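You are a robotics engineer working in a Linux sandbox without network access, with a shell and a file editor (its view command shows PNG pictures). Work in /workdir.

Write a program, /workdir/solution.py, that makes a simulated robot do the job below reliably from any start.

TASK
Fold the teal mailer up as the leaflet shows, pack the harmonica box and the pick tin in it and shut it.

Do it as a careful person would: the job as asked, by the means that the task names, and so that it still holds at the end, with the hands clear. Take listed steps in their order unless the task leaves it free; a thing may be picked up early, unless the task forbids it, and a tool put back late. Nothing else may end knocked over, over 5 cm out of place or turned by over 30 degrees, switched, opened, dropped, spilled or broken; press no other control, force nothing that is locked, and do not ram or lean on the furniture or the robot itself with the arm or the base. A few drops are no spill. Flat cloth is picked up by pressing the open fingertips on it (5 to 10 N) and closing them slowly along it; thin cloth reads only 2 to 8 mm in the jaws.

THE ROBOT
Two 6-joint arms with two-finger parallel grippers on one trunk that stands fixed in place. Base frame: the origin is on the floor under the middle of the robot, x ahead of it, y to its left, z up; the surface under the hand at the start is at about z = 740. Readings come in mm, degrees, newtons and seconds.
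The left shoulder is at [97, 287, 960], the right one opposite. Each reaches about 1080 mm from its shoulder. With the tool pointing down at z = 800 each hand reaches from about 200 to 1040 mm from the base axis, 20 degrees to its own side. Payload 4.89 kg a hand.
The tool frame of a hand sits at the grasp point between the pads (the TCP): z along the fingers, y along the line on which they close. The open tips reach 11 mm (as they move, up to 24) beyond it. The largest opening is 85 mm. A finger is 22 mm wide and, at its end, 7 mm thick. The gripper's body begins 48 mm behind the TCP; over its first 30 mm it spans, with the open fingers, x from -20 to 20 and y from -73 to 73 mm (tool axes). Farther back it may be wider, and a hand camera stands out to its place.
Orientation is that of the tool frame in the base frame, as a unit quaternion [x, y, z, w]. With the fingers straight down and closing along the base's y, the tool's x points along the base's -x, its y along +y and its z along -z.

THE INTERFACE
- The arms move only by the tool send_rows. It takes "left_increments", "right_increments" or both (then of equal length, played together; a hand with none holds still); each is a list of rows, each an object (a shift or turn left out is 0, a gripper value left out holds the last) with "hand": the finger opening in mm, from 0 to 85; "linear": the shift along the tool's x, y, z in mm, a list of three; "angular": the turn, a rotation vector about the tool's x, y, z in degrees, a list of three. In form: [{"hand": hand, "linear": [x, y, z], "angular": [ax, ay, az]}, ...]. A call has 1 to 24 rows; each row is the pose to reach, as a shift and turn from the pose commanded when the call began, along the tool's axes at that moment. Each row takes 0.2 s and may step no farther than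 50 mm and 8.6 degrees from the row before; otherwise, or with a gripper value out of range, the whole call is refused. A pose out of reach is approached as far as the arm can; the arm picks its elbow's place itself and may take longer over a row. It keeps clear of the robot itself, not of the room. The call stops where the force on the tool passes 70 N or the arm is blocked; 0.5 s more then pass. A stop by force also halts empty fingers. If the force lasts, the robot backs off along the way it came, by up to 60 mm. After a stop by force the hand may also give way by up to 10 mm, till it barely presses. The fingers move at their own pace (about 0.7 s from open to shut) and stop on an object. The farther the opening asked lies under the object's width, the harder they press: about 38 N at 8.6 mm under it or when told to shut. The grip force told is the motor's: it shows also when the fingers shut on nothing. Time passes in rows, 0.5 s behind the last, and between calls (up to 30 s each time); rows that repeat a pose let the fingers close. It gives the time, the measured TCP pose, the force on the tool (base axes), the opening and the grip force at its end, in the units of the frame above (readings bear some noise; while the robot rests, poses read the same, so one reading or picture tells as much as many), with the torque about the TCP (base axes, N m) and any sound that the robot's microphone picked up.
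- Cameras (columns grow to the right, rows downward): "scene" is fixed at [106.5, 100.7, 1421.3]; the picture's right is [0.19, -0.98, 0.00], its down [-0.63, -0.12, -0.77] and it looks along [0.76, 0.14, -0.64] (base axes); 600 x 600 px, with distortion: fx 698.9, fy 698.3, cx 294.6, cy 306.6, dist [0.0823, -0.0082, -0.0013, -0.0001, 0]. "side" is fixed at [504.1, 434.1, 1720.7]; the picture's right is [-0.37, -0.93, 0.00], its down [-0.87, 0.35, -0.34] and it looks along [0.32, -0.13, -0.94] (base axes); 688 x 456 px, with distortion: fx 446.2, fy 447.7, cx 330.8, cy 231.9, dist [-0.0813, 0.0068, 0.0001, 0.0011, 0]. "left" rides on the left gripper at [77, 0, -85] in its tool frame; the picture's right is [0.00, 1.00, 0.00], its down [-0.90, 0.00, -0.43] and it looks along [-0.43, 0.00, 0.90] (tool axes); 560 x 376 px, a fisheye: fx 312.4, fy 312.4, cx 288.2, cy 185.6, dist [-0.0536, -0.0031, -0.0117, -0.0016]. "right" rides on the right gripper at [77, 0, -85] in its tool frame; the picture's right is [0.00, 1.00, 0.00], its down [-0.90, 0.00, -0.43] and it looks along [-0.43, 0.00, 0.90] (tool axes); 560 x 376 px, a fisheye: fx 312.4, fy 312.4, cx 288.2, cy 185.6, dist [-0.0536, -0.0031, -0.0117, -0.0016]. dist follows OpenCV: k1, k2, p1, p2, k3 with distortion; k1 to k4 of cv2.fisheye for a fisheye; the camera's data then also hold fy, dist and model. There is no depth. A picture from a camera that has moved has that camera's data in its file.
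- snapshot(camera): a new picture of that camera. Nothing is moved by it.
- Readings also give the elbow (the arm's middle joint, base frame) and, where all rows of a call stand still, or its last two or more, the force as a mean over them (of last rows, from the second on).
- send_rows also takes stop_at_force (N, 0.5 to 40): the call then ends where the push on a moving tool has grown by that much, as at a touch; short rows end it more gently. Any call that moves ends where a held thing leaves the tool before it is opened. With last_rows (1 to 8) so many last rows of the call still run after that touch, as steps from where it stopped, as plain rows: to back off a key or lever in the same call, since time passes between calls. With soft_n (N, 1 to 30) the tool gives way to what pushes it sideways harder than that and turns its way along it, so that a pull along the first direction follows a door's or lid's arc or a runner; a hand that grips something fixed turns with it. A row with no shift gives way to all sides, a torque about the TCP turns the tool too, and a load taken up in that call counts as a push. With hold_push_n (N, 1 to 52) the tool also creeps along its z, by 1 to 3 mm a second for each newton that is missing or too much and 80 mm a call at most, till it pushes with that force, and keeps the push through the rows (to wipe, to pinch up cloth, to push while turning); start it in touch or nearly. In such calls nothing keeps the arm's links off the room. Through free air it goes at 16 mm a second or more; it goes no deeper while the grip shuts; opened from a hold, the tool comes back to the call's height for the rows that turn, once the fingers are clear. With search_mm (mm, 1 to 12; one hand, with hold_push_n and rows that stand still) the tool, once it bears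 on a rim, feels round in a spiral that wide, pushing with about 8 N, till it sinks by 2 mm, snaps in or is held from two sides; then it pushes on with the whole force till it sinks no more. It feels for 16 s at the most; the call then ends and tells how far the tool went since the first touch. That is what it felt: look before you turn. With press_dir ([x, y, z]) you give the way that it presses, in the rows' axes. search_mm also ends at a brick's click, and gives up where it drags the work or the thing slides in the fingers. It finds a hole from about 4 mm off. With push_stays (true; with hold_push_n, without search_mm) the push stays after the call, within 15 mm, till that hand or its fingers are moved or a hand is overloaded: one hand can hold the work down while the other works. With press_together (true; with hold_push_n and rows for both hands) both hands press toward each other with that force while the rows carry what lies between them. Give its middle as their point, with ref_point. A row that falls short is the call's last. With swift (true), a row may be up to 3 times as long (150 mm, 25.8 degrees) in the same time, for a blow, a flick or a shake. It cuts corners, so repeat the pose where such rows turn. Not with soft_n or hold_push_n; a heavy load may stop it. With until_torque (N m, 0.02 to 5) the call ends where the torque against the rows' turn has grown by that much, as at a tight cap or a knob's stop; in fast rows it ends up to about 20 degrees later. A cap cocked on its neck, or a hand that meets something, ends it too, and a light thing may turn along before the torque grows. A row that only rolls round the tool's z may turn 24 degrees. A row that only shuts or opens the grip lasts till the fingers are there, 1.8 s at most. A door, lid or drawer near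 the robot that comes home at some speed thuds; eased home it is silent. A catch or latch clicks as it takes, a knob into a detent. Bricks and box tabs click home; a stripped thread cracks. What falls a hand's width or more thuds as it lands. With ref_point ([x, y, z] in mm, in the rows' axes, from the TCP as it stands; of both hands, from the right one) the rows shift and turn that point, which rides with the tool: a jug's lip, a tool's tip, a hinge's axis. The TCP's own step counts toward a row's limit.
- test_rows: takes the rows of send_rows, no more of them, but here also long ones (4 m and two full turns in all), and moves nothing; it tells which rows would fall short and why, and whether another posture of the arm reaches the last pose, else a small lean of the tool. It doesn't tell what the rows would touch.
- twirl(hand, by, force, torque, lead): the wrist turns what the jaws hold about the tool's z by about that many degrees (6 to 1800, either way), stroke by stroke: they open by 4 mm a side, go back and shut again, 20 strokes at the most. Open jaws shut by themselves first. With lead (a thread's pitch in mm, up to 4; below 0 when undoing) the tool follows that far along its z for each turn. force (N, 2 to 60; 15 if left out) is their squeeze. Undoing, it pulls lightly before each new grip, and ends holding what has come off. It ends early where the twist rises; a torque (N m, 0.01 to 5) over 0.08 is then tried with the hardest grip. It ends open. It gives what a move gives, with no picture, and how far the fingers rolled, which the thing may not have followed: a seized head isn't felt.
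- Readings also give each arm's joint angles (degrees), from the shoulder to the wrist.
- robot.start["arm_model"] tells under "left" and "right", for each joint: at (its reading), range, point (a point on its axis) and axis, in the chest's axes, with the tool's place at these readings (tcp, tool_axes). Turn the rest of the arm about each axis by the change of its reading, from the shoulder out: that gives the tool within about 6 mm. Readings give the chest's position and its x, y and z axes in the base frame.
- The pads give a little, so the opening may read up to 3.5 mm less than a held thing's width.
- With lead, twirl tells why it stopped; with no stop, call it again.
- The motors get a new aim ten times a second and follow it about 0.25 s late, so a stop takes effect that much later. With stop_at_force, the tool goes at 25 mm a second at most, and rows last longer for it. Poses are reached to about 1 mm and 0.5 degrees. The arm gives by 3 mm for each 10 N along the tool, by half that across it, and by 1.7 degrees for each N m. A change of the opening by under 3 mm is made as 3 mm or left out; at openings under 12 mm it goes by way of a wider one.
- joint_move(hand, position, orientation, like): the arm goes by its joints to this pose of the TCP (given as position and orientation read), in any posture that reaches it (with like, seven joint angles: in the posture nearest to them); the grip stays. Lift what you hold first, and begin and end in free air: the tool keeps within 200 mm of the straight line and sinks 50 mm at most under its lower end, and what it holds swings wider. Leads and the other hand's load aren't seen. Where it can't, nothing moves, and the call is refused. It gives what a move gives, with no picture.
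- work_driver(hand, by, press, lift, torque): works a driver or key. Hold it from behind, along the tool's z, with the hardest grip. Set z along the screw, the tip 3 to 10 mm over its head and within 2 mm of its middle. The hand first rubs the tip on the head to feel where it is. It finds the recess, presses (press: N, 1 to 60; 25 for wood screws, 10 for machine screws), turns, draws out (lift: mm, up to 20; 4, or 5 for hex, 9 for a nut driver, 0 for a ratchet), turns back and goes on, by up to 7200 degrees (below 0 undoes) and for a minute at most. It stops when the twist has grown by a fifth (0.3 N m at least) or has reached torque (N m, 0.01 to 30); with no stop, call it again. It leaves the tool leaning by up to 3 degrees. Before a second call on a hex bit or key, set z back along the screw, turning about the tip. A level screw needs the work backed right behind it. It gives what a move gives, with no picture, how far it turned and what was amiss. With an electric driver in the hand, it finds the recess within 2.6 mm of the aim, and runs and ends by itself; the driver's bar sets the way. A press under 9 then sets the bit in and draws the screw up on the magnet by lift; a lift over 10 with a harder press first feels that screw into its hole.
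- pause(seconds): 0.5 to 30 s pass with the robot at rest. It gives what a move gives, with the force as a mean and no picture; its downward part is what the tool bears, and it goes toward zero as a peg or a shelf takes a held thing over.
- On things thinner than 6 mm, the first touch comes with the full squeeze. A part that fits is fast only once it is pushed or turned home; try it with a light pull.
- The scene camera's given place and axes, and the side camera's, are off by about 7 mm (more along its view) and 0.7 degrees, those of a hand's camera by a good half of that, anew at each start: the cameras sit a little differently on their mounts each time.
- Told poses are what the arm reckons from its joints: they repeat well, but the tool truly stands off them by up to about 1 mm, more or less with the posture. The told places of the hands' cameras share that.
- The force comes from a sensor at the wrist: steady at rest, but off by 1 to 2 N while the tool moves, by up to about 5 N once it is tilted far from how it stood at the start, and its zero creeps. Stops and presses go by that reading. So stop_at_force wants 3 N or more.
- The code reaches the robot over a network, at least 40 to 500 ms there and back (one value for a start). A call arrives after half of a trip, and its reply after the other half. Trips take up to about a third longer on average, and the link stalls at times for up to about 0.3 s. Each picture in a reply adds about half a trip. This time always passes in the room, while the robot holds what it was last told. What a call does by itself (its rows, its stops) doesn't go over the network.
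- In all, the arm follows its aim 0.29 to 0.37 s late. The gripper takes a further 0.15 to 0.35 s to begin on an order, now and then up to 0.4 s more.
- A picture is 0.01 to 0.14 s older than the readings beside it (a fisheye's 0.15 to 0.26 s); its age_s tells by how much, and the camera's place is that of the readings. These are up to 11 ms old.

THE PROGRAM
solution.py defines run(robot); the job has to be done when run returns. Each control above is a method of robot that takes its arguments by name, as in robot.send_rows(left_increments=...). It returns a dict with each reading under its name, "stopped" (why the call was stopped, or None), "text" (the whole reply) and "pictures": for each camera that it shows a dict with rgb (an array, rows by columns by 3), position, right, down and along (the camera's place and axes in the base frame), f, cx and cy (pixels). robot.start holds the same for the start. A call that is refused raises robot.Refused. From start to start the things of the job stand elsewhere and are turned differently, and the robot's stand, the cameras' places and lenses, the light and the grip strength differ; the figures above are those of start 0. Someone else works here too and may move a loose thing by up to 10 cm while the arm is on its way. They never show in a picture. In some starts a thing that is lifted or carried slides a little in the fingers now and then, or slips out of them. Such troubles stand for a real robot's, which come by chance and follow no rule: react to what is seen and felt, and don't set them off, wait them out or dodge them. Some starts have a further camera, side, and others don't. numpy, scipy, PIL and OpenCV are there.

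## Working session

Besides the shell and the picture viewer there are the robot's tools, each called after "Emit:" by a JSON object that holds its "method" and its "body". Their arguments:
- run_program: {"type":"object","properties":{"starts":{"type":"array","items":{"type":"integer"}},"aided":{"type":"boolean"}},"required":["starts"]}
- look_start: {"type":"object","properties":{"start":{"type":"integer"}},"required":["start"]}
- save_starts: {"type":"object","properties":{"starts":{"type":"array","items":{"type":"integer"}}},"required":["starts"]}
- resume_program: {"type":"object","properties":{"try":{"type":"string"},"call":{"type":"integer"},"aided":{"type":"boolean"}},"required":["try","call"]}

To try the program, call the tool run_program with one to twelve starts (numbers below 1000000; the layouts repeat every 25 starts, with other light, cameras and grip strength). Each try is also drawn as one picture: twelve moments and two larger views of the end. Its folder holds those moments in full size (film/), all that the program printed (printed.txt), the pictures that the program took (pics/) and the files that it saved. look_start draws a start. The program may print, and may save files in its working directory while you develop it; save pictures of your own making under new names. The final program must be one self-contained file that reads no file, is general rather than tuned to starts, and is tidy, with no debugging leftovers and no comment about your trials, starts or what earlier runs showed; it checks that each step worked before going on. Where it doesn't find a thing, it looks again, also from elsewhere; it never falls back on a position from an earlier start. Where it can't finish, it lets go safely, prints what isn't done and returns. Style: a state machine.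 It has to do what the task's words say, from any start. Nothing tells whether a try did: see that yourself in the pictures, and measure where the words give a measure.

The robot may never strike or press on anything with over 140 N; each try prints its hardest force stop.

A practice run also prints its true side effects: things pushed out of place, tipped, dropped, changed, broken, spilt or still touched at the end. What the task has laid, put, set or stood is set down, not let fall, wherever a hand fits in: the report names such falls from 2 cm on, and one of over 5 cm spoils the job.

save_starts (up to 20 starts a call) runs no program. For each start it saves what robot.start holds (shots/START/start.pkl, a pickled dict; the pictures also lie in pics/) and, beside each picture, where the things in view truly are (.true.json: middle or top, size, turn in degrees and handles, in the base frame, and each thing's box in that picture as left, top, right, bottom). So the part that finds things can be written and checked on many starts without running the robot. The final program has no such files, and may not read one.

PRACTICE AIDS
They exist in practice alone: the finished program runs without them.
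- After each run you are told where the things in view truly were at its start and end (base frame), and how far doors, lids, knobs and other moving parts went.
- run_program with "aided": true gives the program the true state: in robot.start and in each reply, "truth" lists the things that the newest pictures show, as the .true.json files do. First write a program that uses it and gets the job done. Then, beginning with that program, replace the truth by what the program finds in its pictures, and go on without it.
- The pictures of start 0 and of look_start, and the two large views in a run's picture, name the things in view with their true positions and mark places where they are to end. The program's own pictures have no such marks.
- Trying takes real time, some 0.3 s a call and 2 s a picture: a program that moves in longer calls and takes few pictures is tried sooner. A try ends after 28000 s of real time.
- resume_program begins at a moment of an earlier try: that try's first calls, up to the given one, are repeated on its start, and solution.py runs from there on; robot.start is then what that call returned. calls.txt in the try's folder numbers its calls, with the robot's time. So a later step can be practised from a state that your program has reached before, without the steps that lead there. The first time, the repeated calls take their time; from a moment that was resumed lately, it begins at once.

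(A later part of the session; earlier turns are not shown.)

Emit:
{"method": "run_program", "body": {"starts": [301,302,303,305,309,311,312,314,316,318,319,321], "aided": true}}

```text
start 301: the program ran to its end; ended at 383 s after 241 calls; force stops 0; side effects: none; picture: runs/041_start301/film.png
truly, at the start (base frame, mm): teal mailer middle [834.0, 340.0, 741.0], turned -141.0 degrees; harmonica box middle [1071.0, 558.0, 750.0], turned -66.0 degrees; teal mailer inside top [836.0, 337.0, 743.0], turned -141.0 degrees; pick tin middle [634.0, 65.0, 748.0], turned -22.0 degrees; yellow patch plug middle [724.0, -68.0, 747.0], turned -43.0 degrees; yellow patch lead middle [652.0, -169.0, 743.0]; yellow patch plug middle [753.0, -96.0, 747.0], turned -43.0 degrees; teal mailer right front ear middle [709.0, 334.0, 741.0], turned to -0.0 degrees (shut 90.0, open 0.0); blue patch plug middle [781.0, -124.0, 747.0], turned -43.0 degrees; blue patch lead middle [708.0, -225.0, 743.0]; teal mailer right inner wall middle [694.0, 225.0, 741.0], turned to -0.0 degrees (shut 90.0, open 0.0); teal mailer right wall top middle [719.0, 246.0, 741.0], turned to -0.0 degrees (shut 90.0, open 0.0); teal mailer front wall middle [785.0, 398.0, 741.0], turned to 0.0 degrees (shut 90.0, open 0.0); teal mailer right outer wall middle [745.0, 267.0, 741.0], turned to -0.0 degrees (shut 90.0, open 0.0); blue patch plug middle [809.0, -152.0, 747.0], turned -43.0 degrees; purple patch plug middle [838.0, -181.0, 747.0], turned -43.0 degrees
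truly, at the end (base frame, mm): teal mailer middle [578.0, 96.0, 741.0], turned -101.0 degrees; harmonica box middle [571.0, 99.0, 770.0], turned -101.0 degrees; teal mailer inside top [582.0, 95.0, 743.0], turned -101.0 degrees; pick tin middle [570.0, 95.0, 751.0], turned 80.0 degrees; teal mailer left wall top middle [593.0, 174.0, 802.0], turned to 91.8 degrees (shut 90.0, open 0.0); teal mailer left outer wall middle [593.0, 178.0, 772.0], turned to 89.5 degrees (shut 90.0, open 0.0); teal mailer left lid wing middle [592.0, 161.0, 779.0], turned to 103.1 degrees (shut 90.0, open 0.0); teal mailer left inner wall middle [592.0, 171.0, 773.0], turned to 87.5 degrees (shut 90.0, open 0.0); teal mailer left front ear middle [567.0, 179.0, 771.0], turned to 89.4 degrees (shut 90.0, open 0.0); teal mailer left back ear middle [618.0, 170.0, 770.0], turned to 89.4 degrees (shut 90.0, open 0.0); teal mailer right wall top middle [563.0, 17.0, 802.0], turned to 94.5 degrees (shut 90.0, open 0.0); teal mailer lid middle [578.0, 96.0, 800.0], turned to 91.5 degrees (shut 90.0, open 0.0); teal mailer tuck flap middle [536.0, 104.0, 771.0], turned to 88.1 degrees (shut 90.0, open 0.0); teal mailer front wall middle [533.0, 104.0, 772.0], turned to 89.2 degrees (shut 90.0, open 0.0); teal mailer right lid wing middle [567.0, 28.0, 779.0], turned to 100.5 degrees (shut 90.0, open 0.0); teal mailer back wall middle [622.0, 87.0, 772.0], turned to 91.2 degrees (shut 90.0, open 0.0)
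truly, parts that move: teal mailer right front ear turns from 90 (shut) to 0 (open) degrees: -0 at the start, -0 to 89.7 on the way, 89.4 at the end; teal mailer right inner wall turns from 90 (shut) to 0 (open) degrees: -0 at the start, -0 to 103.1 on the way, 84.8 at the end; teal mailer right wall top turns from 90 (shut) to 0 (open) degrees: -0 at the start, -0 to 98.6 on the way, 94.5 at the end; teal mailer front wall turns from 90 (shut) to 0 (open) degrees: 0 at the start, -0.7 to 90 on the way, 89.2 at the end; teal mailer right outer wall turns from 90 (shut) to 0 (open) degrees: -0 at the start, -0 to 90.2 on the way, 90 at the end; teal mailer back wall turns from 90 (shut) to 0 (open) degrees: -0 at the start, -0 to 91.3 on the way, 91.2 at the end; teal mailer right back ear turns from 90 (shut) to 0 (open) degrees: 0 at the start, 0 to 89.7 on the way, 89.4 at the end; teal mailer lid turns from 90 (shut) to 0 (open) degrees: -0 at the start, -25.3 to 91.5 on the way, 91.5 at the end
The mailer is packed and shut.
t=0 f=89 b=91 l=92 t=88 lfe=89 lbe=89 lw=103 lo=90 lt=92 li=88 rfe=89 rbe=89 rw=100 ro=90 rt=94 ri=85

start 302: the program ran to its end; ended at 398 s after 235 calls; force stops 0; side effects: none; picture: runs/041_start302/film.png
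truly, at the start (base frame, mm): teal mailer middle [767.0, 331.0, 741.0], turned -128.0 degrees; harmonica box middle [1040.0, 521.0, 750.0], turned 9.0 degrees; teal mailer inside top [770.0, 329.0, 743.0], turned -128.0 degrees; pick tin middle [592.0, 90.0, 748.0], turned 23.0 degrees; yellow patch plug middle [654.0, -68.0, 747.0], turned -43.0 degrees; yellow patch plug middle [682.0, -96.0, 747.0], turned -43.0 degrees; teal mailer right front ear middle [647.0, 299.0, 741.0], turned to -0.0 degrees (shut 90.0, open 0.0); yellow patch lead middle [581.0, -169.0, 743.0]; teal mailer front wall middle [707.0, 378.0, 741.0], turned to 0.0 degrees (shut 90.0, open 0.0); blue patch plug middle [710.0, -124.0, 747.0], turned -43.0 degrees; teal mailer right inner wall middle [655.0, 189.0, 741.0], turned to -0.0 degrees (shut 90.0, open 0.0); teal mailer right wall top middle [676.0, 215.0, 741.0], turned to -0.0 degrees (shut 90.0, open 0.0); blue patch plug middle [739.0, -152.0, 747.0], turned -43.0 degrees; blue patch lead middle [637.0, -225.0, 743.0]; teal mailer left front ear middle [770.0, 456.0, 741.0], turned to -0.0 degrees (shut 90.0, open 0.0); teal mailer right outer wall middle [697.0, 242.0, 741.0], turned to -0.0 degrees (shut 90.0, open 0.0)
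truly, at the end (base frame, mm): teal mailer middle [539.0, 131.0, 741.0], turned -98.0 degrees; harmonica box middle [532.0, 136.0, 770.0], turned -98.0 degrees; teal mailer inside top [543.0, 130.0, 743.0], turned -98.0 degrees; pick tin middle [532.0, 133.0, 751.0], turned 82.0 degrees; teal mailer left wall top middle [551.0, 210.0, 802.0], turned to 94.7 degrees (shut 90.0, open 0.0); teal mailer left outer wall middle [551.0, 213.0, 772.0], turned to 89.6 degrees (shut 90.0, open 0.0); teal mailer left lid wing middle [551.0, 197.0, 779.0], turned to 103.2 degrees (shut 90.0, open 0.0); teal mailer left inner wall middle [550.0, 206.0, 772.0], turned to 84.6 degrees (shut 90.0, open 0.0); teal mailer left front ear middle [525.0, 214.0, 771.0], turned to 89.4 degrees (shut 90.0, open 0.0); teal mailer left back ear middle [576.0, 206.0, 770.0], turned to 89.4 degrees (shut 90.0, open 0.0); teal mailer right wall top middle [528.0, 51.0, 803.0], turned to 87.8 degrees (shut 90.0, open 0.0); teal mailer lid middle [540.0, 131.0, 800.0], turned to 91.5 degrees (shut 90.0, open 0.0); teal mailer tuck flap middle [497.0, 137.0, 771.0], turned to 88.1 degrees (shut 90.0, open 0.0); teal mailer front wall middle [494.0, 137.0, 772.0], turned to 89.2 degrees (shut 90.0, open 0.0); teal mailer right lid wing middle [532.0, 63.0, 779.0], turned to 101.3 degrees (shut 90.0, open 0.0); teal mailer back wall middle [584.0, 124.0, 772.0], turned to 91.2 degrees (shut 90.0, open 0.0)
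truly, parts that move: teal mailer right front ear turns from 90 (shut) to 0 (open) degrees: -0 at the start, -0 to 89.6 on the way, 89.4 at the end; teal mailer front wall turns from 90 (shut) to 0 (open) degrees: 0 at the start, 0 to 90.2 on the way, 89.2 at the end; teal mailer right inner wall turns from 90 (shut) to 0 (open) degrees: -0 at the start, -0 to 109.4 on the way, 91.5 at the end; teal mailer right wall top turns from 90 (shut) to 0 (open) degrees: -0 at the start, -0 to 98.5 on the way, 87.8 at the end; teal mailer left front ear turns from 90 (shut) to 0 (open) degrees: -0 at the start, -0 to 89.8 on the way, 89.4 at the end; teal mailer right outer wall turns from 90 (shut) to 0 (open) degrees: -0 at the start, -0 to 90.1 on the way, 89.6 at the end; teal mailer back wall turns from 90 (shut) to 0 (open) degrees: -0 at the start, -0 to 91.3 on the way, 91.2 at the end; teal mailer right back ear turns from 90 (shut) to 0 (open) degrees: 0 at the start, 0 to 89.6 on the way, 89.4 at the end
The mailer is packed and shut.
t=0 f=89 b=91 l=92 t=88 lfe=89 lbe=89 lw=103 lo=90 lt=95 li=85 rfe=89 rbe=89 rw=101 ro=90 rt=88 ri=92

start 303: the program ran to its end; ended at 391 s after 234 calls; force stops 0; side effects: none; picture: runs/041_start303/film.png
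truly, at the start (base frame, mm): teal mailer middle [731.0, 369.0, 741.0], turned -128.0 degrees; harmonica box middle [1038.0, 623.0, 750.0], turned -126.0 degrees; teal mailer inside top [734.0, 367.0, 743.0], turned -128.0 degrees; pick tin middle [530.0, 107.0, 748.0], turned -102.0 degrees; teal mailer right front ear middle [611.0, 337.0, 741.0], turned to -0.0 degrees (shut 90.0, open 0.0); teal mailer front wall middle [672.0, 416.0, 741.0], turned to 0.0 degrees (shut 90.0, open 0.0); yellow patch plug middle [654.0, -68.0, 747.0], turned -43.0 degrees; teal mailer right inner wall middle [620.0, 227.0, 741.0], turned to -0.0 degrees (shut 90.0, open 0.0); teal mailer left front ear middle [734.0, 494.0, 741.0], turned to -0.0 degrees (shut 90.0, open 0.0); yellow patch lead middle [581.0, -169.0, 743.0]; yellow patch plug middle [682.0, -96.0, 747.0], turned -43.0 degrees; teal mailer right outer wall middle [661.0, 280.0, 741.0], turned to -0.0 degrees (shut 90.0, open 0.0); teal mailer right wall top middle [640.0, 253.0, 741.0], turned to -0.0 degrees (shut 90.0, open 0.0); blue patch plug middle [710.0, -124.0, 747.0], turned -43.0 degrees; teal mailer left outer wall middle [802.0, 459.0, 741.0], turned to -0.0 degrees (shut 90.0, open 0.0); teal mailer right back ear middle [728.0, 245.0, 741.0], turned to 0.0 degrees (shut 90.0, open 0.0)
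truly, at the end (base frame, mm): teal mailer middle [539.0, 132.0, 742.0], turned -97.0 degrees; harmonica box middle [533.0, 135.0, 771.0], turned 83.0 degrees; teal mailer inside top [543.0, 131.0, 743.0], turned -97.0 degrees; pick tin middle [530.0, 134.0, 752.0], turned -97.0 degrees; teal mailer left wall top middle [549.0, 211.0, 802.0], turned to 94.8 degrees (shut 90.0, open 0.0); teal mailer left outer wall middle [550.0, 214.0, 772.0], turned to 89.6 degrees (shut 90.0, open 0.0); teal mailer left lid wing middle [550.0, 198.0, 779.0], turned to 103.2 degrees (shut 90.0, open 0.0); teal mailer left inner wall middle [549.0, 207.0, 772.0], turned to 84.5 degrees (shut 90.0, open 0.0); teal mailer left front ear middle [523.0, 214.0, 771.0], turned to 89.4 degrees (shut 90.0, open 0.0); teal mailer left back ear middle [574.0, 208.0, 770.0], turned to 89.4 degrees (shut 90.0, open 0.0); teal mailer right wall top middle [529.0, 52.0, 802.0], turned to 94.7 degrees (shut 90.0, open 0.0); teal mailer lid middle [540.0, 132.0, 800.0], turned to 91.5 degrees (shut 90.0, open 0.0); teal mailer tuck flap middle [497.0, 137.0, 771.0], turned to 88.1 degrees (shut 90.0, open 0.0); teal mailer front wall middle [494.0, 137.0, 772.0], turned to 89.2 degrees (shut 90.0, open 0.0); teal mailer right lid wing middle [533.0, 64.0, 779.0], turned to 101.1 degrees (shut 90.0, open 0.0); teal mailer back wall middle [584.0, 126.0, 772.0], turned to 91.2 degrees (shut 90.0, open 0.0)
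truly, parts that move: teal mailer right front ear turns from 90 (shut) to 0 (open) degrees: -0 at the start, -0 to 89.6 on the way, 89.4 at the end; teal mailer front wall turns from 90 (shut) to 0 (open) degrees: 0 at the start, -0.7 to 90 on the way, 89.2 at the end; teal mailer right inner wall turns from 90 (shut) to 0 (open) degrees: -0 at the start, -0 to 110.1 on the way, 84.6 at the end; teal mailer left front ear turns from 90 (shut) to 0 (open) degrees: -0 at the start, -0 to 89.8 on the way, 89.4 at the end; teal mailer right outer wall turns from 90 (shut) to 0 (open) degrees: -0 at the start, -0 to 90.2 on the way, 89.6 at the end; teal mailer right wall top turns from 90 (shut) to 0 (open) degrees: -0 at the start, -0 to 98.4 on the way, 94.7 at the end; teal mailer left outer wall turns from 90 (shut) to 0 (open) degrees: -0 at the start, -0 to 90.3 on the way, 89.6 at the end; teal mailer right back ear turns from 90 (shut) to 0 (open) degrees: 0 at the start, 0 to 89.7 on the way, 89.4 at the end
The mailer is packed and shut.
t=0 f=89 b=91 l=92 t=88 lfe=89 lbe=89 lw=103 lo=90 lt=95 li=84 rfe=89 rbe=89 rw=101 ro=90 rt=95 ri=85

start 305: the program ran to its end; ended at 461 s after 258 calls; force stops 0; side effects: none; picture: runs/041_start305/film.png
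truly, at the start (base frame, mm): teal mailer middle [765.0, 341.0, 741.0], turned -155.0 degrees; harmonica box middle [1045.0, 556.0, 750.0], turned 164.0 degrees; teal mailer inside top [766.0, 337.0, 743.0], turned -155.0 degrees; pick tin middle [574.0, 65.0, 748.0], turned 31.0 degrees; yellow patch plug middle [654.0, -68.0, 747.0], turned -43.0 degrees; yellow patch lead middle [581.0, -169.0, 743.0]; yellow patch plug middle [682.0, -96.0, 747.0], turned -43.0 degrees; blue patch plug middle [710.0, -124.0, 747.0], turned -43.0 degrees; blue patch lead middle [637.0, -225.0, 743.0]; blue patch plug middle [739.0, -152.0, 747.0], turned -43.0 degrees; purple patch plug middle [767.0, -181.0, 747.0], turned -43.0 degrees; purple patch lead middle [694.0, -282.0, 743.0]; teal mailer right front ear middle [643.0, 365.0, 741.0], turned to -0.0 degrees (shut 90.0, open 0.0); purple patch plug middle [795.0, -209.0, 747.0], turned -43.0 degrees; teal mailer right lid wing middle [744.0, 165.0, 741.0], turned to 0.0 degrees (shut 90.0, open 0.0); teal mailer right inner wall middle [601.0, 263.0, 741.0], turned to -0.0 degrees (shut 90.0, open 0.0)
truly, at the end (base frame, mm): teal mailer middle [538.0, 135.0, 741.0], turned -100.0 degrees; harmonica box middle [529.0, 137.0, 770.0], turned 80.0 degrees; teal mailer inside top [541.0, 134.0, 743.0], turned -100.0 degrees; pick tin middle [527.0, 136.0, 751.0], turned 81.0 degrees; teal mailer left wall top middle [551.0, 214.0, 802.0], turned to 94.7 degrees (shut 90.0, open 0.0); teal mailer left outer wall middle [552.0, 217.0, 772.0], turned to 89.6 degrees (shut 90.0, open 0.0); teal mailer left lid wing middle [551.0, 201.0, 779.0], turned to 103.2 degrees (shut 90.0, open 0.0); teal mailer left inner wall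 middle [551.0, 210.0, 772.0], turned to 84.6 degrees (shut 90.0, open 0.0); teal mailer left front ear middle [526.0, 218.0, 771.0], turned to 89.4 degrees (shut 90.0, open 0.0); teal mailer left back ear middle [576.0, 209.0, 770.0], turned to 89.4 degrees (shut 90.0, open 0.0); teal mailer right wall top middle [524.0, 56.0, 802.0], turned to 92.3 degrees (shut 90.0, open 0.0); teal mailer lid middle [538.0, 135.0, 800.0], turned to 91.5 degrees (shut 90.0, open 0.0); teal mailer tuck flap middle [495.0, 142.0, 771.0], turned to 88.1 degrees (shut 90.0, open 0.0); teal mailer front wall middle [492.0, 143.0, 772.0], turned to 89.2 degrees (shut 90.0, open 0.0); teal mailer back wall middle [582.0, 127.0, 772.0], turned to 91.2 degrees (shut 90.0, open 0.0); teal mailer right lid wing middle [528.0, 68.0, 779.0], turned to 101.3 degrees (shut 90.0, open 0.0)
truly, parts that move: teal mailer right front ear turns from 90 (shut) to 0 (open) degrees: -0 at the start, -0 to 89.6 on the way, 89.4 at the end; teal mailer right lid wing turns from 90 (shut) to 0 (open) degrees: 0 at the start, -1.5 to 172 on the way, 101.3 at the end; teal mailer right inner wall turns from 90 (shut) to 0 (open) degrees: -0 at the start, -0 to 109.9 on the way, 87.1 at the end; teal mailer back wall turns from 90 (shut) to 0 (open) degrees: -0 at the start, -0 to 91.3 on the way, 91.2 at the end; teal mailer left back ear turns from 90 (shut) to 0 (open) degrees: 0 at the start, 0 to 89.7 on the way, 89.4 at the end; teal mailer right back ear turns from 90 (shut) to 0 (open) degrees: 0 at the start, 0 to 89.6 on the way, 89.4 at the end; teal mailer lid turns from 90 (shut) to 0 (open) degrees: -0 at the start, -25.5 to 91.5 on the way, 91.5 at the end; teal mailer front wall turns from 90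 (shut) to 0 (open) degrees: 0 at the start, -0.2 to 90 on the way, 89.2 at the end
pack item: the right hand's grip reads 56.3 mm
check packed: the pick tin is not in the mailer
The mailer is packed and shut.
t=0 f=89 b=91 l=92 t=88 lfe=89 lbe=89 lw=103 lo=90 lt=95 li=85 rfe=89 rbe=89 rw=101 ro=90 rt=92 ri=87

start 309: the program ran to its end; ended at 464 s after 250 calls; force stops 0; side effects: none; picture: runs/041_start309/film.png
truly, at the start (base frame, mm): teal mailer middle [801.0, 291.0, 741.0], turned -85.0 degrees; harmonica box middle [1051.0, 517.0, 750.0], turned 70.0 degrees; teal mailer inside top [805.0, 291.0, 743.0], turned -85.0 degrees; pick tin middle [576.0, 96.0, 748.0], turned -5.0 degrees; teal mailer left front ear middle [718.0, 384.0, 741.0], turned to -0.0 degrees (shut 90.0, open 0.0); yellow patch plug middle [654.0, -68.0, 747.0], turned -43.0 degrees; teal mailer left inner wall middle [786.0, 471.0, 741.0], turned to -0.0 degrees (shut 90.0, open 0.0); yellow patch plug middle [682.0, -96.0, 747.0], turned -43.0 degrees; teal mailer left wall top middle [789.0, 438.0, 741.0], turned to -0.0 degrees (shut 90.0, open 0.0); yellow patch lead middle [581.0, -169.0, 743.0]; teal mailer left outer wall middle [791.0, 404.0, 741.0], turned to -0.0 degrees (shut 90.0, open 0.0); blue patch plug middle [710.0, -124.0, 747.0], turned -43.0 degrees; blue patch plug middle [739.0, -152.0, 747.0], turned -43.0 degrees; teal mailer front wall middle [725.0, 285.0, 741.0], turned to 0.0 degrees (shut 90.0, open 0.0); blue patch lead middle [637.0, -225.0, 743.0]; teal mailer right front ear middle [734.0, 185.0, 741.0], turned to -0.0 degrees (shut 90.0, open 0.0)
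truly, at the end (base frame, mm): teal mailer middle [539.0, 130.0, 741.0], turned -100.0 degrees; harmonica box middle [532.0, 133.0, 770.0], turned -99.0 degrees; teal mailer inside top [543.0, 130.0, 743.0], turned -100.0 degrees; pick tin middle [531.0, 131.0, 751.0], turned 80.0 degrees; teal mailer left wall top middle [553.0, 210.0, 802.0], turned to 91.4 degrees (shut 90.0, open 0.0); teal mailer left outer wall middle [553.0, 213.0, 772.0], turned to 89.5 degrees (shut 90.0, open 0.0); teal mailer left lid wing middle [553.0, 196.0, 779.0], turned to 103.2 degrees (shut 90.0, open 0.0); teal mailer left inner wall middle [552.0, 206.0, 773.0], turned to 87.9 degrees (shut 90.0, open 0.0); teal mailer left front ear middle [527.0, 214.0, 771.0], turned to 89.4 degrees (shut 90.0, open 0.0); teal mailer left back ear middle [578.0, 205.0, 770.0], turned to 89.4 degrees (shut 90.0, open 0.0); teal mailer right wall top middle [526.0, 51.0, 802.0], turned to 94.6 degrees (shut 90.0, open 0.0); teal mailer lid middle [540.0, 130.0, 800.0], turned to 91.5 degrees (shut 90.0, open 0.0); teal mailer tuck flap middle [497.0, 137.0, 771.0], turned to 88.1 degrees (shut 90.0, open 0.0); teal mailer front wall middle [494.0, 138.0, 772.0], turned to 89.2 degrees (shut 90.0, open 0.0); teal mailer right lid wing middle [530.0, 63.0, 779.0], turned to 100.8 degrees (shut 90.0, open 0.0); teal mailer back wall middle [584.0, 123.0, 772.0], turned to 91.2 degrees (shut 90.0, open 0.0)
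truly, parts that move: teal mailer left front ear turns from 90 (shut) to 0 (open) degrees: -0 at the start, -0 to 89.8 on the way, 89.4 at the end; teal mailer left inner wall turns from 90 (shut) to 0 (open) degrees: -0 at the start, -0 to 109.9 on the way, 87.9 at the end; teal mailer left wall top turns from 90 (shut) to 0 (open) degrees: -0 at the start, -0 to 98.2 on the way, 91.4 at the end; teal mailer left outer wall turns from 90 (shut) to 0 (open) degrees: -0 at the start, -0 to 90.3 on the way, 89.5 at the end; teal mailer front wall turns from 90 (shut) to 0 (open) degrees: 0 at the start, -0.4 to 90.1 on the way, 89.2 at the end; teal mailer right front ear turns from 90 (shut) to 0 (open) degrees: -0 at the start, -0 to 89.9 on the way, 89.4 at the end; teal mailer back wall turns from 90 (shut) to 0 (open) degrees: -0 at the start, -0 to 91.3 on the way, 91.2 at the end; teal mailer left back ear turns from 90 (shut) to 0 (open) degrees: 0 at the start, 0 to 89.8 on the way, 89.4 at the end
The mailer is packed and shut.
t=0 f=89 b=91 l=92 t=88 lfe=89 lbe=89 lw=103 lo=90 lt=91 li=88 rfe=89 rbe=89 rw=101 ro=90 rt=95 ri=85

start 311: the program ran to its end; ended at 389 s after 230 calls; force stops 0; side effects: none; picture: runs/041_start311/film.png
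truly, at the start (base frame, mm): teal mailer middle [748.0, 294.0, 741.0], turned -141.0 degrees; harmonica box middle [1044.0, 561.0, 750.0], turned -22.0 degrees; teal mailer inside top [751.0, 291.0, 743.0], turned -141.0 degrees; pick tin middle [600.0, 32.0, 748.0], turned -162.0 degrees; yellow patch plug middle [689.0, -103.0, 747.0], turned -43.0 degrees; yellow patch lead middle [616.0, -205.0, 743.0]; yellow patch plug middle [717.0, -131.0, 747.0], turned -43.0 degrees; blue patch plug middle [746.0, -159.0, 747.0], turned -43.0 degrees; blue patch lead middle [673.0, -261.0, 743.0]; blue patch plug middle [774.0, -188.0, 747.0], turned -43.0 degrees; teal mailer right inner wall middle [608.0, 180.0, 741.0], turned to -0.0 degrees (shut 90.0, open 0.0); teal mailer right wall top middle [634.0, 200.0, 741.0], turned to -0.0 degrees (shut 90.0, open 0.0); teal mailer right lid wing middle [770.0, 119.0, 741.0], turned to 0.0 degrees (shut 90.0, open 0.0); purple patch plug middle [802.0, -216.0, 747.0], turned -43.0 degrees; teal mailer right back ear middle [718.0, 174.0, 741.0], turned to 0.0 degrees (shut 90.0, open 0.0); teal mailer right outer wall middle [660.0, 222.0, 741.0], turned to -0.0 degrees (shut 90.0, open 0.0)
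truly, at the end (base frame, mm): teal mailer middle [577.0, 95.0, 741.0], turned -101.0 degrees; harmonica box middle [571.0, 99.0, 770.0], turned -101.0 degrees; teal mailer inside top [581.0, 95.0, 743.0], turned -101.0 degrees; pick tin middle [570.0, 95.0, 751.0], turned -101.0 degrees; teal mailer left wall top middle [592.0, 174.0, 802.0], turned to 94.8 degrees (shut 90.0, open 0.0); teal mailer left outer wall middle [593.0, 178.0, 772.0], turned to 89.6 degrees (shut 90.0, open 0.0); teal mailer left lid wing middle [592.0, 161.0, 779.0], turned to 103.2 degrees (shut 90.0, open 0.0); teal mailer left inner wall middle [591.0, 171.0, 772.0], turned to 84.5 degrees (shut 90.0, open 0.0); teal mailer left front ear middle [566.0, 179.0, 771.0], turned to 89.4 degrees (shut 90.0, open 0.0); teal mailer left back ear middle [617.0, 170.0, 770.0], turned to 89.4 degrees (shut 90.0, open 0.0); teal mailer right wall top middle [562.0, 17.0, 802.0], turned to 94.0 degrees (shut 90.0, open 0.0); teal mailer lid middle [577.0, 95.0, 800.0], turned to 91.5 degrees (shut 90.0, open 0.0); teal mailer tuck flap middle [535.0, 103.0, 771.0], turned to 88.1 degrees (shut 90.0, open 0.0); teal mailer front wall middle [532.0, 104.0, 772.0], turned to 89.2 degrees (shut 90.0, open 0.0); teal mailer right lid wing middle [567.0, 28.0, 779.0], turned to 100.7 degrees (shut 90.0, open 0.0); teal mailer back wall middle [621.0, 87.0, 772.0], turned to 91.2 degrees (shut 90.0, open 0.0)
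truly, parts that move: teal mailer right inner wall turns from 90 (shut) to 0 (open) degrees: -0 at the start, -0 to 109.4 on the way, 85.3 at the end; teal mailer right wall top turns from 90 (shut) to 0 (open) degrees: -0 at the start, -0 to 98.4 on the way, 94 at the end; teal mailer right lid wing turns from 90 (shut) to 0 (open) degrees: 0 at the start, -1.4 to 172 on the way, 100.7 at the end; teal mailer right back ear turns from 90 (shut) to 0 (open) degrees: 0 at the start, 0 to 89.4 on the way, 89.4 at the end; teal mailer right outer wall turns from 90 (shut) to 0 (open) degrees: -0 at the start, -0 to 89.9 on the way, 89.7 at the end; teal mailer back wall turns from 90 (shut) to 0 (open) degrees: -0 at the start, -0 to 91.3 on the way, 91.2 at the end; teal mailer lid turns from 90 (shut) to 0 (open) degrees: -0 at the start, -25.7 to 91.5 on the way, 91.5 at the end; teal mailer left back ear turns from 90 (shut) to 0 (open) degrees: 0 at the start, 0 to 89.9 on the way, 89.4 at the end
The mailer is packed and shut.
t=0 f=89 b=91 l=92 t=88 lfe=89 lbe=89 lw=103 lo=90 lt=95 li=84 rfe=89 rbe=89 rw=101 ro=90 rt=94 ri=85

start 312: the program ran to its end; ended at 419 s after 241 calls; force stops 0; side effects: none; picture: runs/041_start312/film.png
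truly, at the start (base frame, mm): teal mailer middle [762.0, 335.0, 741.0], turned -176.0 degrees; harmonica box middle [1044.0, 557.0, 750.0], turned -70.0 degrees; teal mailer inside top [762.0, 331.0, 743.0], turned -176.0 degrees; pick tin middle [575.0, 135.0, 748.0], turned 68.0 degrees; yellow patch plug middle [654.0, -68.0, 747.0], turned -43.0 degrees; teal mailer right front ear middle [657.0, 401.0, 741.0], turned to -0.0 degrees (shut 90.0, open 0.0); yellow patch plug middle [682.0, -96.0, 747.0], turned -43.0 degrees; teal mailer right inner wall middle [582.0, 321.0, 741.0], turned to -0.0 degrees (shut 90.0, open 0.0); yellow patch lead middle [581.0, -169.0, 743.0]; teal mailer right wall top middle [615.0, 324.0, 741.0], turned to -0.0 degrees (shut 90.0, open 0.0); blue patch plug middle [710.0, -124.0, 747.0], turned -43.0 degrees; teal mailer right outer wall middle [648.0, 326.0, 741.0], turned to -0.0 degrees (shut 90.0, open 0.0); blue patch plug middle [739.0, -152.0, 747.0], turned -43.0 degrees; teal mailer right lid wing middle [680.0, 178.0, 741.0], turned to 0.0 degrees (shut 90.0, open 0.0); blue patch lead middle [637.0, -225.0, 743.0]; teal mailer tuck flap middle [779.0, 114.0, 741.0], turned to -0.0 degrees (shut 90.0, open 0.0)
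truly, at the end (base frame, mm): teal mailer middle [544.0, 131.0, 741.0], turned -100.0 degrees; harmonica box middle [538.0, 134.0, 770.0], turned -100.0 degrees; teal mailer inside top [548.0, 130.0, 743.0], turned -100.0 degrees; pick tin middle [537.0, 131.0, 751.0], turned 80.0 degrees; teal mailer left wall top middle [558.0, 210.0, 802.0], turned to 94.7 degrees (shut 90.0, open 0.0); teal mailer left outer wall middle [559.0, 213.0, 772.0], turned to 89.6 degrees (shut 90.0, open 0.0); teal mailer left lid wing middle [558.0, 197.0, 779.0], turned to 103.2 degrees (shut 90.0, open 0.0); teal mailer left inner wall middle [558.0, 206.0, 772.0], turned to 84.6 degrees (shut 90.0, open 0.0); teal mailer left front ear middle [532.0, 214.0, 771.0], turned to 89.4 degrees (shut 90.0, open 0.0); teal mailer left back ear middle [583.0, 205.0, 770.0], turned to 89.4 degrees (shut 90.0, open 0.0); teal mailer right wall top middle [530.0, 52.0, 802.0], turned to 94.5 degrees (shut 90.0, open 0.0); teal mailer lid middle [544.0, 131.0, 800.0], turned to 91.5 degrees (shut 90.0, open 0.0); teal mailer tuck flap middle [502.0, 138.0, 771.0], turned to 88.1 degrees (shut 90.0, open 0.0); teal mailer front wall middle [499.0, 139.0, 772.0], turned to 89.2 degrees (shut 90.0, open 0.0); teal mailer right lid wing middle [534.0, 64.0, 779.0], turned to 100.9 degrees (shut 90.0, open 0.0); teal mailer back wall middle [588.0, 123.0, 772.0], turned to 91.2 degrees (shut 90.0, open 0.0)
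truly, parts that move: teal mailer right front ear turns from 90 (shut) to 0 (open) degrees: -0 at the start, -0 to 89.8 on the way, 89.4 at the end; teal mailer right inner wall turns from 90 (shut) to 0 (open) degrees: -0 at the start, -0 to 108.7 on the way, 84.9 at the end; teal mailer right wall top turns from 90 (shut) to 0 (open) degrees: -0 at the start, -0 to 98.6 on the way, 94.5 at the end; teal mailer right outer wall turns from 90 (shut) to 0 (open) degrees: -0 at the start, -0 to 90.3 on the way, 89.8 at the end; teal mailer right lid wing turns from 90 (shut) to 0 (open) degrees: 0 at the start, -0.9 to 172 on the way, 100.9 at the end; teal mailer tuck flap turns from 90 (shut) to 0 (open) degrees: -0 at the start, -0 to 115 on the way, 88.1 at the end; teal mailer back wall turns from 90 (shut) to 0 (open) degrees: -0 at the start, -0 to 91.3 on the way, 91.2 at the end; teal mailer right back ear turns from 90 (shut) to 0 (open) degrees: 0 at the start, 0 to 89.9 on the way, 89.4 at the end
The mailer is packed and shut.
t=0 f=89 b=91 l=92 t=88 lfe=89 lbe=89 lw=103 lo=90 lt=95 li=85 rfe=89 rbe=89 rw=101 ro=90 rt=94 ri=85

start 314: the program ran to its end; ended at 448 s after 243 calls; force stops 0; side effects: none; picture: runs/041_start314/film.png
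truly, at the start (base frame, mm): teal mailer middle [785.0, 345.0, 741.0], turned -142.0 degrees; harmonica box middle [1030.0, 528.0, 750.0], turned -84.0 degrees; teal mailer inside top [788.0, 342.0, 743.0], turned -142.0 degrees; pick tin middle [564.0, 127.0, 748.0], turned -85.0 degrees; yellow patch lead middle [616.0, -134.0, 743.0]; yellow patch plug middle [689.0, -32.0, 747.0], turned -43.0 degrees; teal mailer right front ear middle [661.0, 343.0, 741.0], turned to -0.0 degrees (shut 90.0, open 0.0); yellow patch plug middle [717.0, -60.0, 747.0], turned -43.0 degrees; blue patch plug middle [746.0, -89.0, 747.0], turned -43.0 degrees; blue patch lead middle [673.0, -190.0, 743.0]; teal mailer front wall middle [739.0, 405.0, 741.0], turned to 0.0 degrees (shut 90.0, open 0.0); teal mailer right inner wall middle [643.0, 234.0, 741.0], turned to -0.0 degrees (shut 90.0, open 0.0); blue patch plug middle [774.0, -117.0, 747.0], turned -43.0 degrees; teal mailer right wall top middle [669.0, 255.0, 741.0], turned to -0.0 degrees (shut 90.0, open 0.0); teal mailer right outer wall middle [695.0, 275.0, 741.0], turned to -0.0 degrees (shut 90.0, open 0.0); purple patch plug middle [802.0, -145.0, 747.0], turned -43.0 degrees
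truly, at the end (base frame, mm): teal mailer middle [542.0, 130.0, 741.0], turned -100.0 degrees; harmonica box middle [536.0, 133.0, 770.0], turned -100.0 degrees; teal mailer inside top [546.0, 130.0, 743.0], turned -100.0 degrees; pick tin middle [536.0, 130.0, 751.0], turned 81.0 degrees; teal mailer left wall top middle [556.0, 209.0, 802.0], turned to 94.8 degrees (shut 90.0, open 0.0); teal mailer left outer wall middle [557.0, 213.0, 772.0], turned to 89.6 degrees (shut 90.0, open 0.0); teal mailer left lid wing middle [556.0, 196.0, 779.0], turned to 103.2 degrees (shut 90.0, open 0.0); teal mailer left inner wall middle [556.0, 205.0, 772.0], turned to 84.5 degrees (shut 90.0, open 0.0); teal mailer left front ear middle [530.0, 214.0, 771.0], turned to 89.4 degrees (shut 90.0, open 0.0); teal mailer left back ear middle [581.0, 205.0, 770.0], turned to 89.4 degrees (shut 90.0, open 0.0); teal mailer right wall top middle [528.0, 51.0, 803.0], turned to 89.6 degrees (shut 90.0, open 0.0); teal mailer lid middle [542.0, 130.0, 800.0], turned to 91.5 degrees (shut 90.0, open 0.0); teal mailer tuck flap middle [500.0, 138.0, 771.0], turned to 88.1 degrees (shut 90.0, open 0.0); teal mailer front wall middle [497.0, 138.0, 772.0], turned to 89.2 degrees (shut 90.0, open 0.0); teal mailer right lid wing middle [532.0, 63.0, 779.0], turned to 101.0 degrees (shut 90.0, open 0.0); teal mailer back wall middle [586.0, 122.0, 772.0], turned to 91.2 degrees (shut 90.0, open 0.0)
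truly, parts that move: teal mailer right front ear turns from 90 (shut) to 0 (open) degrees: -0 at the start, -0 to 89.7 on the way, 89.4 at the end; teal mailer front wall turns from 90 (shut) to 0 (open) degrees: 0 at the start, -0.7 to 90 on the way, 89.2 at the end; teal mailer right inner wall turns from 90 (shut) to 0 (open) degrees: -0 at the start, -0 to 109.7 on the way, 89.8 at the end; teal mailer right wall top turns from 90 (shut) to 0 (open) degrees: -0 at the start, -0 to 98.5 on the way, 89.6 at the end; teal mailer right outer wall turns from 90 (shut) to 0 (open) degrees: -0 at the start, -0 to 90.3 on the way, 90 at the end; teal mailer back wall turns from 90 (shut) to 0 (open) degrees: -0 at the start, -0.1 to 91.3 on the way, 91.2 at the end; teal mailer left back ear turns from 90 (shut) to 0 (open) degrees: 0 at the start, 0 to 89.8 on the way, 89.4 at the end; teal mailer right back ear turns from 90 (shut) to 0 (open) degrees: 0 at the start, 0 to 89.8 on the way, 89.4 at the end
park tin: the right hand has lost its hold
The mailer is packed and shut.
t=0 f=89 b=91 l=92 t=88 lfe=89 lbe=89 lw=103 lo=90 lt=95 li=84 rfe=89 rbe=89 rw=101 ro=90 rt=90 ri=90

start 316: the program ran to its end; ended at 458 s after 240 calls; force stops 0; side effects: none; picture: runs/041_start316/film.png
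truly, at the start (base frame, mm): teal mailer middle [725.0, 263.0, 741.0], turned 165.0 degrees; harmonica box middle [994.0, 565.0, 750.0], turned 115.0 degrees; teal mailer inside top [724.0, 259.0, 743.0], turned 165.0 degrees; pick tin middle [544.0, 81.0, 748.0], turned 148.0 degrees; teal mailer right inner wall middle [550.0, 310.0, 741.0], turned to -0.0 degrees (shut 90.0, open 0.0); yellow patch plug middle [654.0, -68.0, 747.0], turned -43.0 degrees; teal mailer right wall top middle [582.0, 301.0, 741.0], turned to -0.0 degrees (shut 90.0, open 0.0); teal mailer right front ear middle [648.0, 360.0, 741.0], turned to -0.0 degrees (shut 90.0, open 0.0); yellow patch plug middle [682.0, -96.0, 747.0], turned -43.0 degrees; teal mailer right outer wall middle [615.0, 292.0, 741.0], turned to -0.0 degrees (shut 90.0, open 0.0); teal mailer tuck flap middle [668.0, 49.0, 741.0], turned to -0.0 degrees (shut 90.0, open 0.0); yellow patch lead middle [581.0, -169.0, 743.0]; blue patch plug middle [710.0, -124.0, 747.0], turned -43.0 degrees; teal mailer right lid wing middle [595.0, 142.0, 741.0], turned to 0.0 degrees (shut 90.0, open 0.0); teal mailer lid middle [686.0, 117.0, 741.0], turned to -0.0 degrees (shut 90.0, open 0.0); teal mailer right back ear middle [610.0, 217.0, 741.0], turned to 0.0 degrees (shut 90.0, open 0.0)
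truly, at the end (base frame, mm): teal mailer middle [541.0, 134.0, 741.0], turned -100.0 degrees; harmonica box middle [533.0, 138.0, 770.0], turned 80.0 degrees; teal mailer inside top [545.0, 134.0, 743.0], turned -100.0 degrees; pick tin middle [534.0, 134.0, 751.0], turned -100.0 degrees; teal mailer left wall top middle [555.0, 213.0, 802.0], turned to 92.3 degrees (shut 90.0, open 0.0); teal mailer left outer wall middle [556.0, 217.0, 772.0], turned to 89.6 degrees (shut 90.0, open 0.0); teal mailer left lid wing middle [555.0, 200.0, 779.0], turned to 103.2 degrees (shut 90.0, open 0.0); teal mailer left inner wall middle [555.0, 210.0, 773.0], turned to 87.1 degrees (shut 90.0, open 0.0); teal mailer left front ear middle [530.0, 218.0, 771.0], turned to 89.4 degrees (shut 90.0, open 0.0); teal mailer left back ear middle [580.0, 209.0, 770.0], turned to 89.4 degrees (shut 90.0, open 0.0); teal mailer right wall top middle [527.0, 56.0, 802.0], turned to 94.3 degrees (shut 90.0, open 0.0); teal mailer lid middle [541.0, 134.0, 800.0], turned to 91.5 degrees (shut 90.0, open 0.0); teal mailer tuck flap middle [499.0, 142.0, 771.0], turned to 88.1 degrees (shut 90.0, open 0.0); teal mailer front wall middle [496.0, 143.0, 772.0], turned to 89.2 degrees (shut 90.0, open 0.0); teal mailer right lid wing middle [531.0, 67.0, 779.0], turned to 101.0 degrees (shut 90.0, open 0.0); teal mailer back wall middle [585.0, 126.0, 772.0], turned to 91.2 degrees (shut 90.0, open 0.0)
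truly, parts that move: teal mailer right inner wall turns from 90 (shut) to 0 (open) degrees: -0 at the start, -0 to 104.3 on the way, 85.1 at the end; teal mailer right wall top turns from 90 (shut) to 0 (open) degrees: -0 at the start, -0 to 98.5 on the way, 94.3 at the end; teal mailer right front ear turns from 90 (shut) to 0 (open) degrees: -0 at the start, -0 to 89.4 on the way, 89.4 at the end; teal mailer right outer wall turns from 90 (shut) to 0 (open) degrees: -0 at the start, -0 to 90 on the way, 89.6 at the end; teal mailer tuck flap turns from 90 (shut) to 0 (open) degrees: -0 at the start, -0 to 115.4 on the way, 88.1 at the end; teal mailer right lid wing turns from 90 (shut) to 0 (open) degrees: 0 at the start, -1.2 to 172 on the way, 101 at the end; teal mailer lid turns from 90 (shut) to 0 (open) degrees: -0 at the start, -25.1 to 91.5 on the way, 91.5 at the end; teal mailer right back ear turns from 90 (shut) to 0 (open) degrees: 0 at the start, 0 to 89.4 on the way, 89.4 at the end
The mailer is packed and shut.
t=0 f=89 b=91 l=92 t=88 lfe=89 lbe=89 lw=103 lo=90 lt=92 li=87 rfe=89 rbe=89 rw=101 ro=90 rt=94 ri=85

start 318: the program ran to its end; ended at 373 s after 233 calls; force stops 0; side effects: none; picture: runs/041_start318/film.png
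truly, at the start (base frame, mm): teal mailer middle [749.0, 309.0, 741.0], turned -150.0 degrees; harmonica box middle [1027.0, 500.0, 750.0], turned -8.0 degrees; teal mailer inside top [751.0, 306.0, 743.0], turned -150.0 degrees; pick tin middle [641.0, 118.0, 748.0], turned 5.0 degrees; teal mailer right front ear middle [626.0, 324.0, 741.0], turned to -0.0 degrees (shut 90.0, open 0.0); yellow patch plug middle [654.0, -68.0, 747.0], turned -43.0 degrees; teal mailer right inner wall middle [592.0, 219.0, 741.0], turned to -0.0 degrees (shut 90.0, open 0.0); teal mailer right wall top middle [621.0, 235.0, 741.0], turned to -0.0 degrees (shut 90.0, open 0.0); yellow patch plug middle [682.0, -96.0, 747.0], turned -43.0 degrees; teal mailer front wall middle [711.0, 375.0, 741.0], turned to 0.0 degrees (shut 90.0, open 0.0); teal mailer right outer wall middle [650.0, 252.0, 741.0], turned to -0.0 degrees (shut 90.0, open 0.0); yellow patch lead middle [581.0, -169.0, 743.0]; blue patch plug middle [710.0, -124.0, 747.0], turned -43.0 degrees; teal mailer right lid wing middle [742.0, 132.0, 741.0], turned to 0.0 degrees (shut 90.0, open 0.0); teal mailer right back ear middle [700.0, 195.0, 741.0], turned to 0.0 degrees (shut 90.0, open 0.0); blue patch plug middle [739.0, -152.0, 747.0], turned -43.0 degrees
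truly, at the end (base frame, mm): teal mailer middle [541.0, 131.0, 741.0], turned -99.0 degrees; harmonica box middle [534.0, 133.0, 770.0], turned -99.0 degrees; teal mailer inside top [545.0, 131.0, 743.0], turned -99.0 degrees; pick tin middle [533.0, 132.0, 751.0], turned 82.0 degrees; teal mailer left wall top middle [554.0, 211.0, 802.0], turned to 94.8 degrees (shut 90.0, open 0.0); teal mailer left outer wall middle [555.0, 214.0, 772.0], turned to 89.6 degrees (shut 90.0, open 0.0); teal mailer left lid wing middle [554.0, 197.0, 779.0], turned to 103.2 degrees (shut 90.0, open 0.0); teal mailer left inner wall middle [553.0, 207.0, 772.0], turned to 84.5 degrees (shut 90.0, open 0.0); teal mailer left front ear middle [528.0, 215.0, 771.0], turned to 89.4 degrees (shut 90.0, open 0.0); teal mailer left back ear middle [579.0, 206.0, 770.0], turned to 89.4 degrees (shut 90.0, open 0.0); teal mailer right wall top middle [528.0, 52.0, 803.0], turned to 89.7 degrees (shut 90.0, open 0.0); teal mailer lid middle [542.0, 131.0, 800.0], turned to 91.5 degrees (shut 90.0, open 0.0); teal mailer tuck flap middle [499.0, 138.0, 771.0], turned to 88.1 degrees (shut 90.0, open 0.0); teal mailer front wall middle [496.0, 139.0, 772.0], turned to 89.2 degrees (shut 90.0, open 0.0); teal mailer right lid wing middle [532.0, 64.0, 779.0], turned to 101.1 degrees (shut 90.0, open 0.0); teal mailer back wall middle [586.0, 124.0, 772.0], turned to 91.2 degrees (shut 90.0, open 0.0)
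truly, parts that move: teal mailer right front ear turns from 90 (shut) to 0 (open) degrees: -0 at the start, -0 to 89.8 on the way, 89.7 at the end; teal mailer right inner wall turns from 90 (shut) to 0 (open) degrees: -0 at the start, -0 to 109 on the way, 89.6 at the end; teal mailer right wall top turns from 90 (shut) to 0 (open) degrees: -0 at the start, -0 to 98.4 on the way, 89.7 at the end; teal mailer front wall turns from 90 (shut) to 0 (open) degrees: 0 at the start, 0 to 90.1 on the way, 89.2 at the end; teal mailer right outer wall turns from 90 (shut) to 0 (open) degrees: -0 at the start, -0 to 90.3 on the way, 90.2 at the end; teal mailer right lid wing turns from 90 (shut) to 0 (open) degrees: 0 at the start, -1.5 to 172 on the way, 101.1 at the end; teal mailer right back ear turns from 90 (shut) to 0 (open) degrees: 0 at the start, 0 to 89.9 on the way, 89.6 at the end; teal mailer back wall turns from 90 (shut) to 0 (open) degrees: -0 at the start, -0 to 91.3 on the way, 91.2 at the end
The mailer is packed and shut.
t=0 f=89 b=91 l=92 t=88 lfe=89 lbe=89 lw=103 lo=90 lt=95 li=84 rfe=90 rbe=90 rw=101 ro=90 rt=90 ri=90

start 319: the program ran to its end; ended at 400 s after 255 calls; force stops 0; side effects: none; picture: runs/041_start319/film.png
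truly, at the start (base frame, mm): teal mailer middle [804.0, 291.0, 741.0], turned 176.0 degrees; harmonica box middle [990.0, 546.0, 750.0], turned -160.0 degrees; teal mailer inside top [803.0, 287.0, 743.0], turned 176.0 degrees; pick tin middle [551.0, 68.0, 748.0], turned -90.0 degrees; yellow patch plug middle [654.0, -68.0, 747.0], turned -43.0 degrees; yellow patch lead middle [581.0, -169.0, 743.0]; yellow patch plug middle [682.0, -96.0, 747.0], turned -43.0 degrees; blue patch plug middle [710.0, -124.0, 747.0], turned -43.0 degrees; blue patch lead middle [637.0, -225.0, 743.0]; blue patch plug middle [739.0, -152.0, 747.0], turned -43.0 degrees; teal mailer right inner wall middle [623.0, 302.0, 741.0], turned to -0.0 degrees (shut 90.0, open 0.0); purple patch plug middle [767.0, -181.0, 747.0], turned -43.0 degrees; teal mailer right wall top middle [656.0, 300.0, 741.0], turned to -0.0 degrees (shut 90.0, open 0.0); teal mailer right front ear middle [709.0, 371.0, 741.0], turned to -0.0 degrees (shut 90.0, open 0.0); teal mailer right lid wing middle [700.0, 147.0, 741.0], turned to 0.0 degrees (shut 90.0, open 0.0); purple patch lead middle [694.0, -282.0, 743.0]
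truly, at the end (base frame, mm): teal mailer middle [542.0, 131.0, 741.0], turned -98.0 degrees; harmonica box middle [534.0, 135.0, 770.0], turned 82.0 degrees; teal mailer inside top [546.0, 131.0, 743.0], turned -98.0 degrees; pick tin middle [533.0, 133.0, 751.0], turned 83.0 degrees; teal mailer left wall top middle [553.0, 211.0, 802.0], turned to 94.8 degrees (shut 90.0, open 0.0); teal mailer left outer wall middle [553.0, 214.0, 772.0], turned to 89.6 degrees (shut 90.0, open 0.0); teal mailer left lid wing middle [553.0, 197.0, 779.0], turned to 103.2 degrees (shut 90.0, open 0.0); teal mailer left inner wall middle [552.0, 207.0, 772.0], turned to 84.5 degrees (shut 90.0, open 0.0); teal mailer left front ear middle [527.0, 214.0, 771.0], turned to 89.4 degrees (shut 90.0, open 0.0); teal mailer left back ear middle [578.0, 207.0, 770.0], turned to 89.4 degrees (shut 90.0, open 0.0); teal mailer right wall top middle [531.0, 52.0, 802.0], turned to 94.0 degrees (shut 90.0, open 0.0); teal mailer lid middle [542.0, 131.0, 800.0], turned to 91.5 degrees (shut 90.0, open 0.0); teal mailer tuck flap middle [499.0, 137.0, 771.0], turned to 88.1 degrees (shut 90.0, open 0.0); teal mailer front wall middle [496.0, 137.0, 772.0], turned to 89.2 degrees (shut 90.0, open 0.0); teal mailer right lid wing middle [534.0, 64.0, 779.0], turned to 101.0 degrees (shut 90.0, open 0.0); teal mailer back wall middle [586.0, 125.0, 772.0], turned to 91.2 degrees (shut 90.0, open 0.0)
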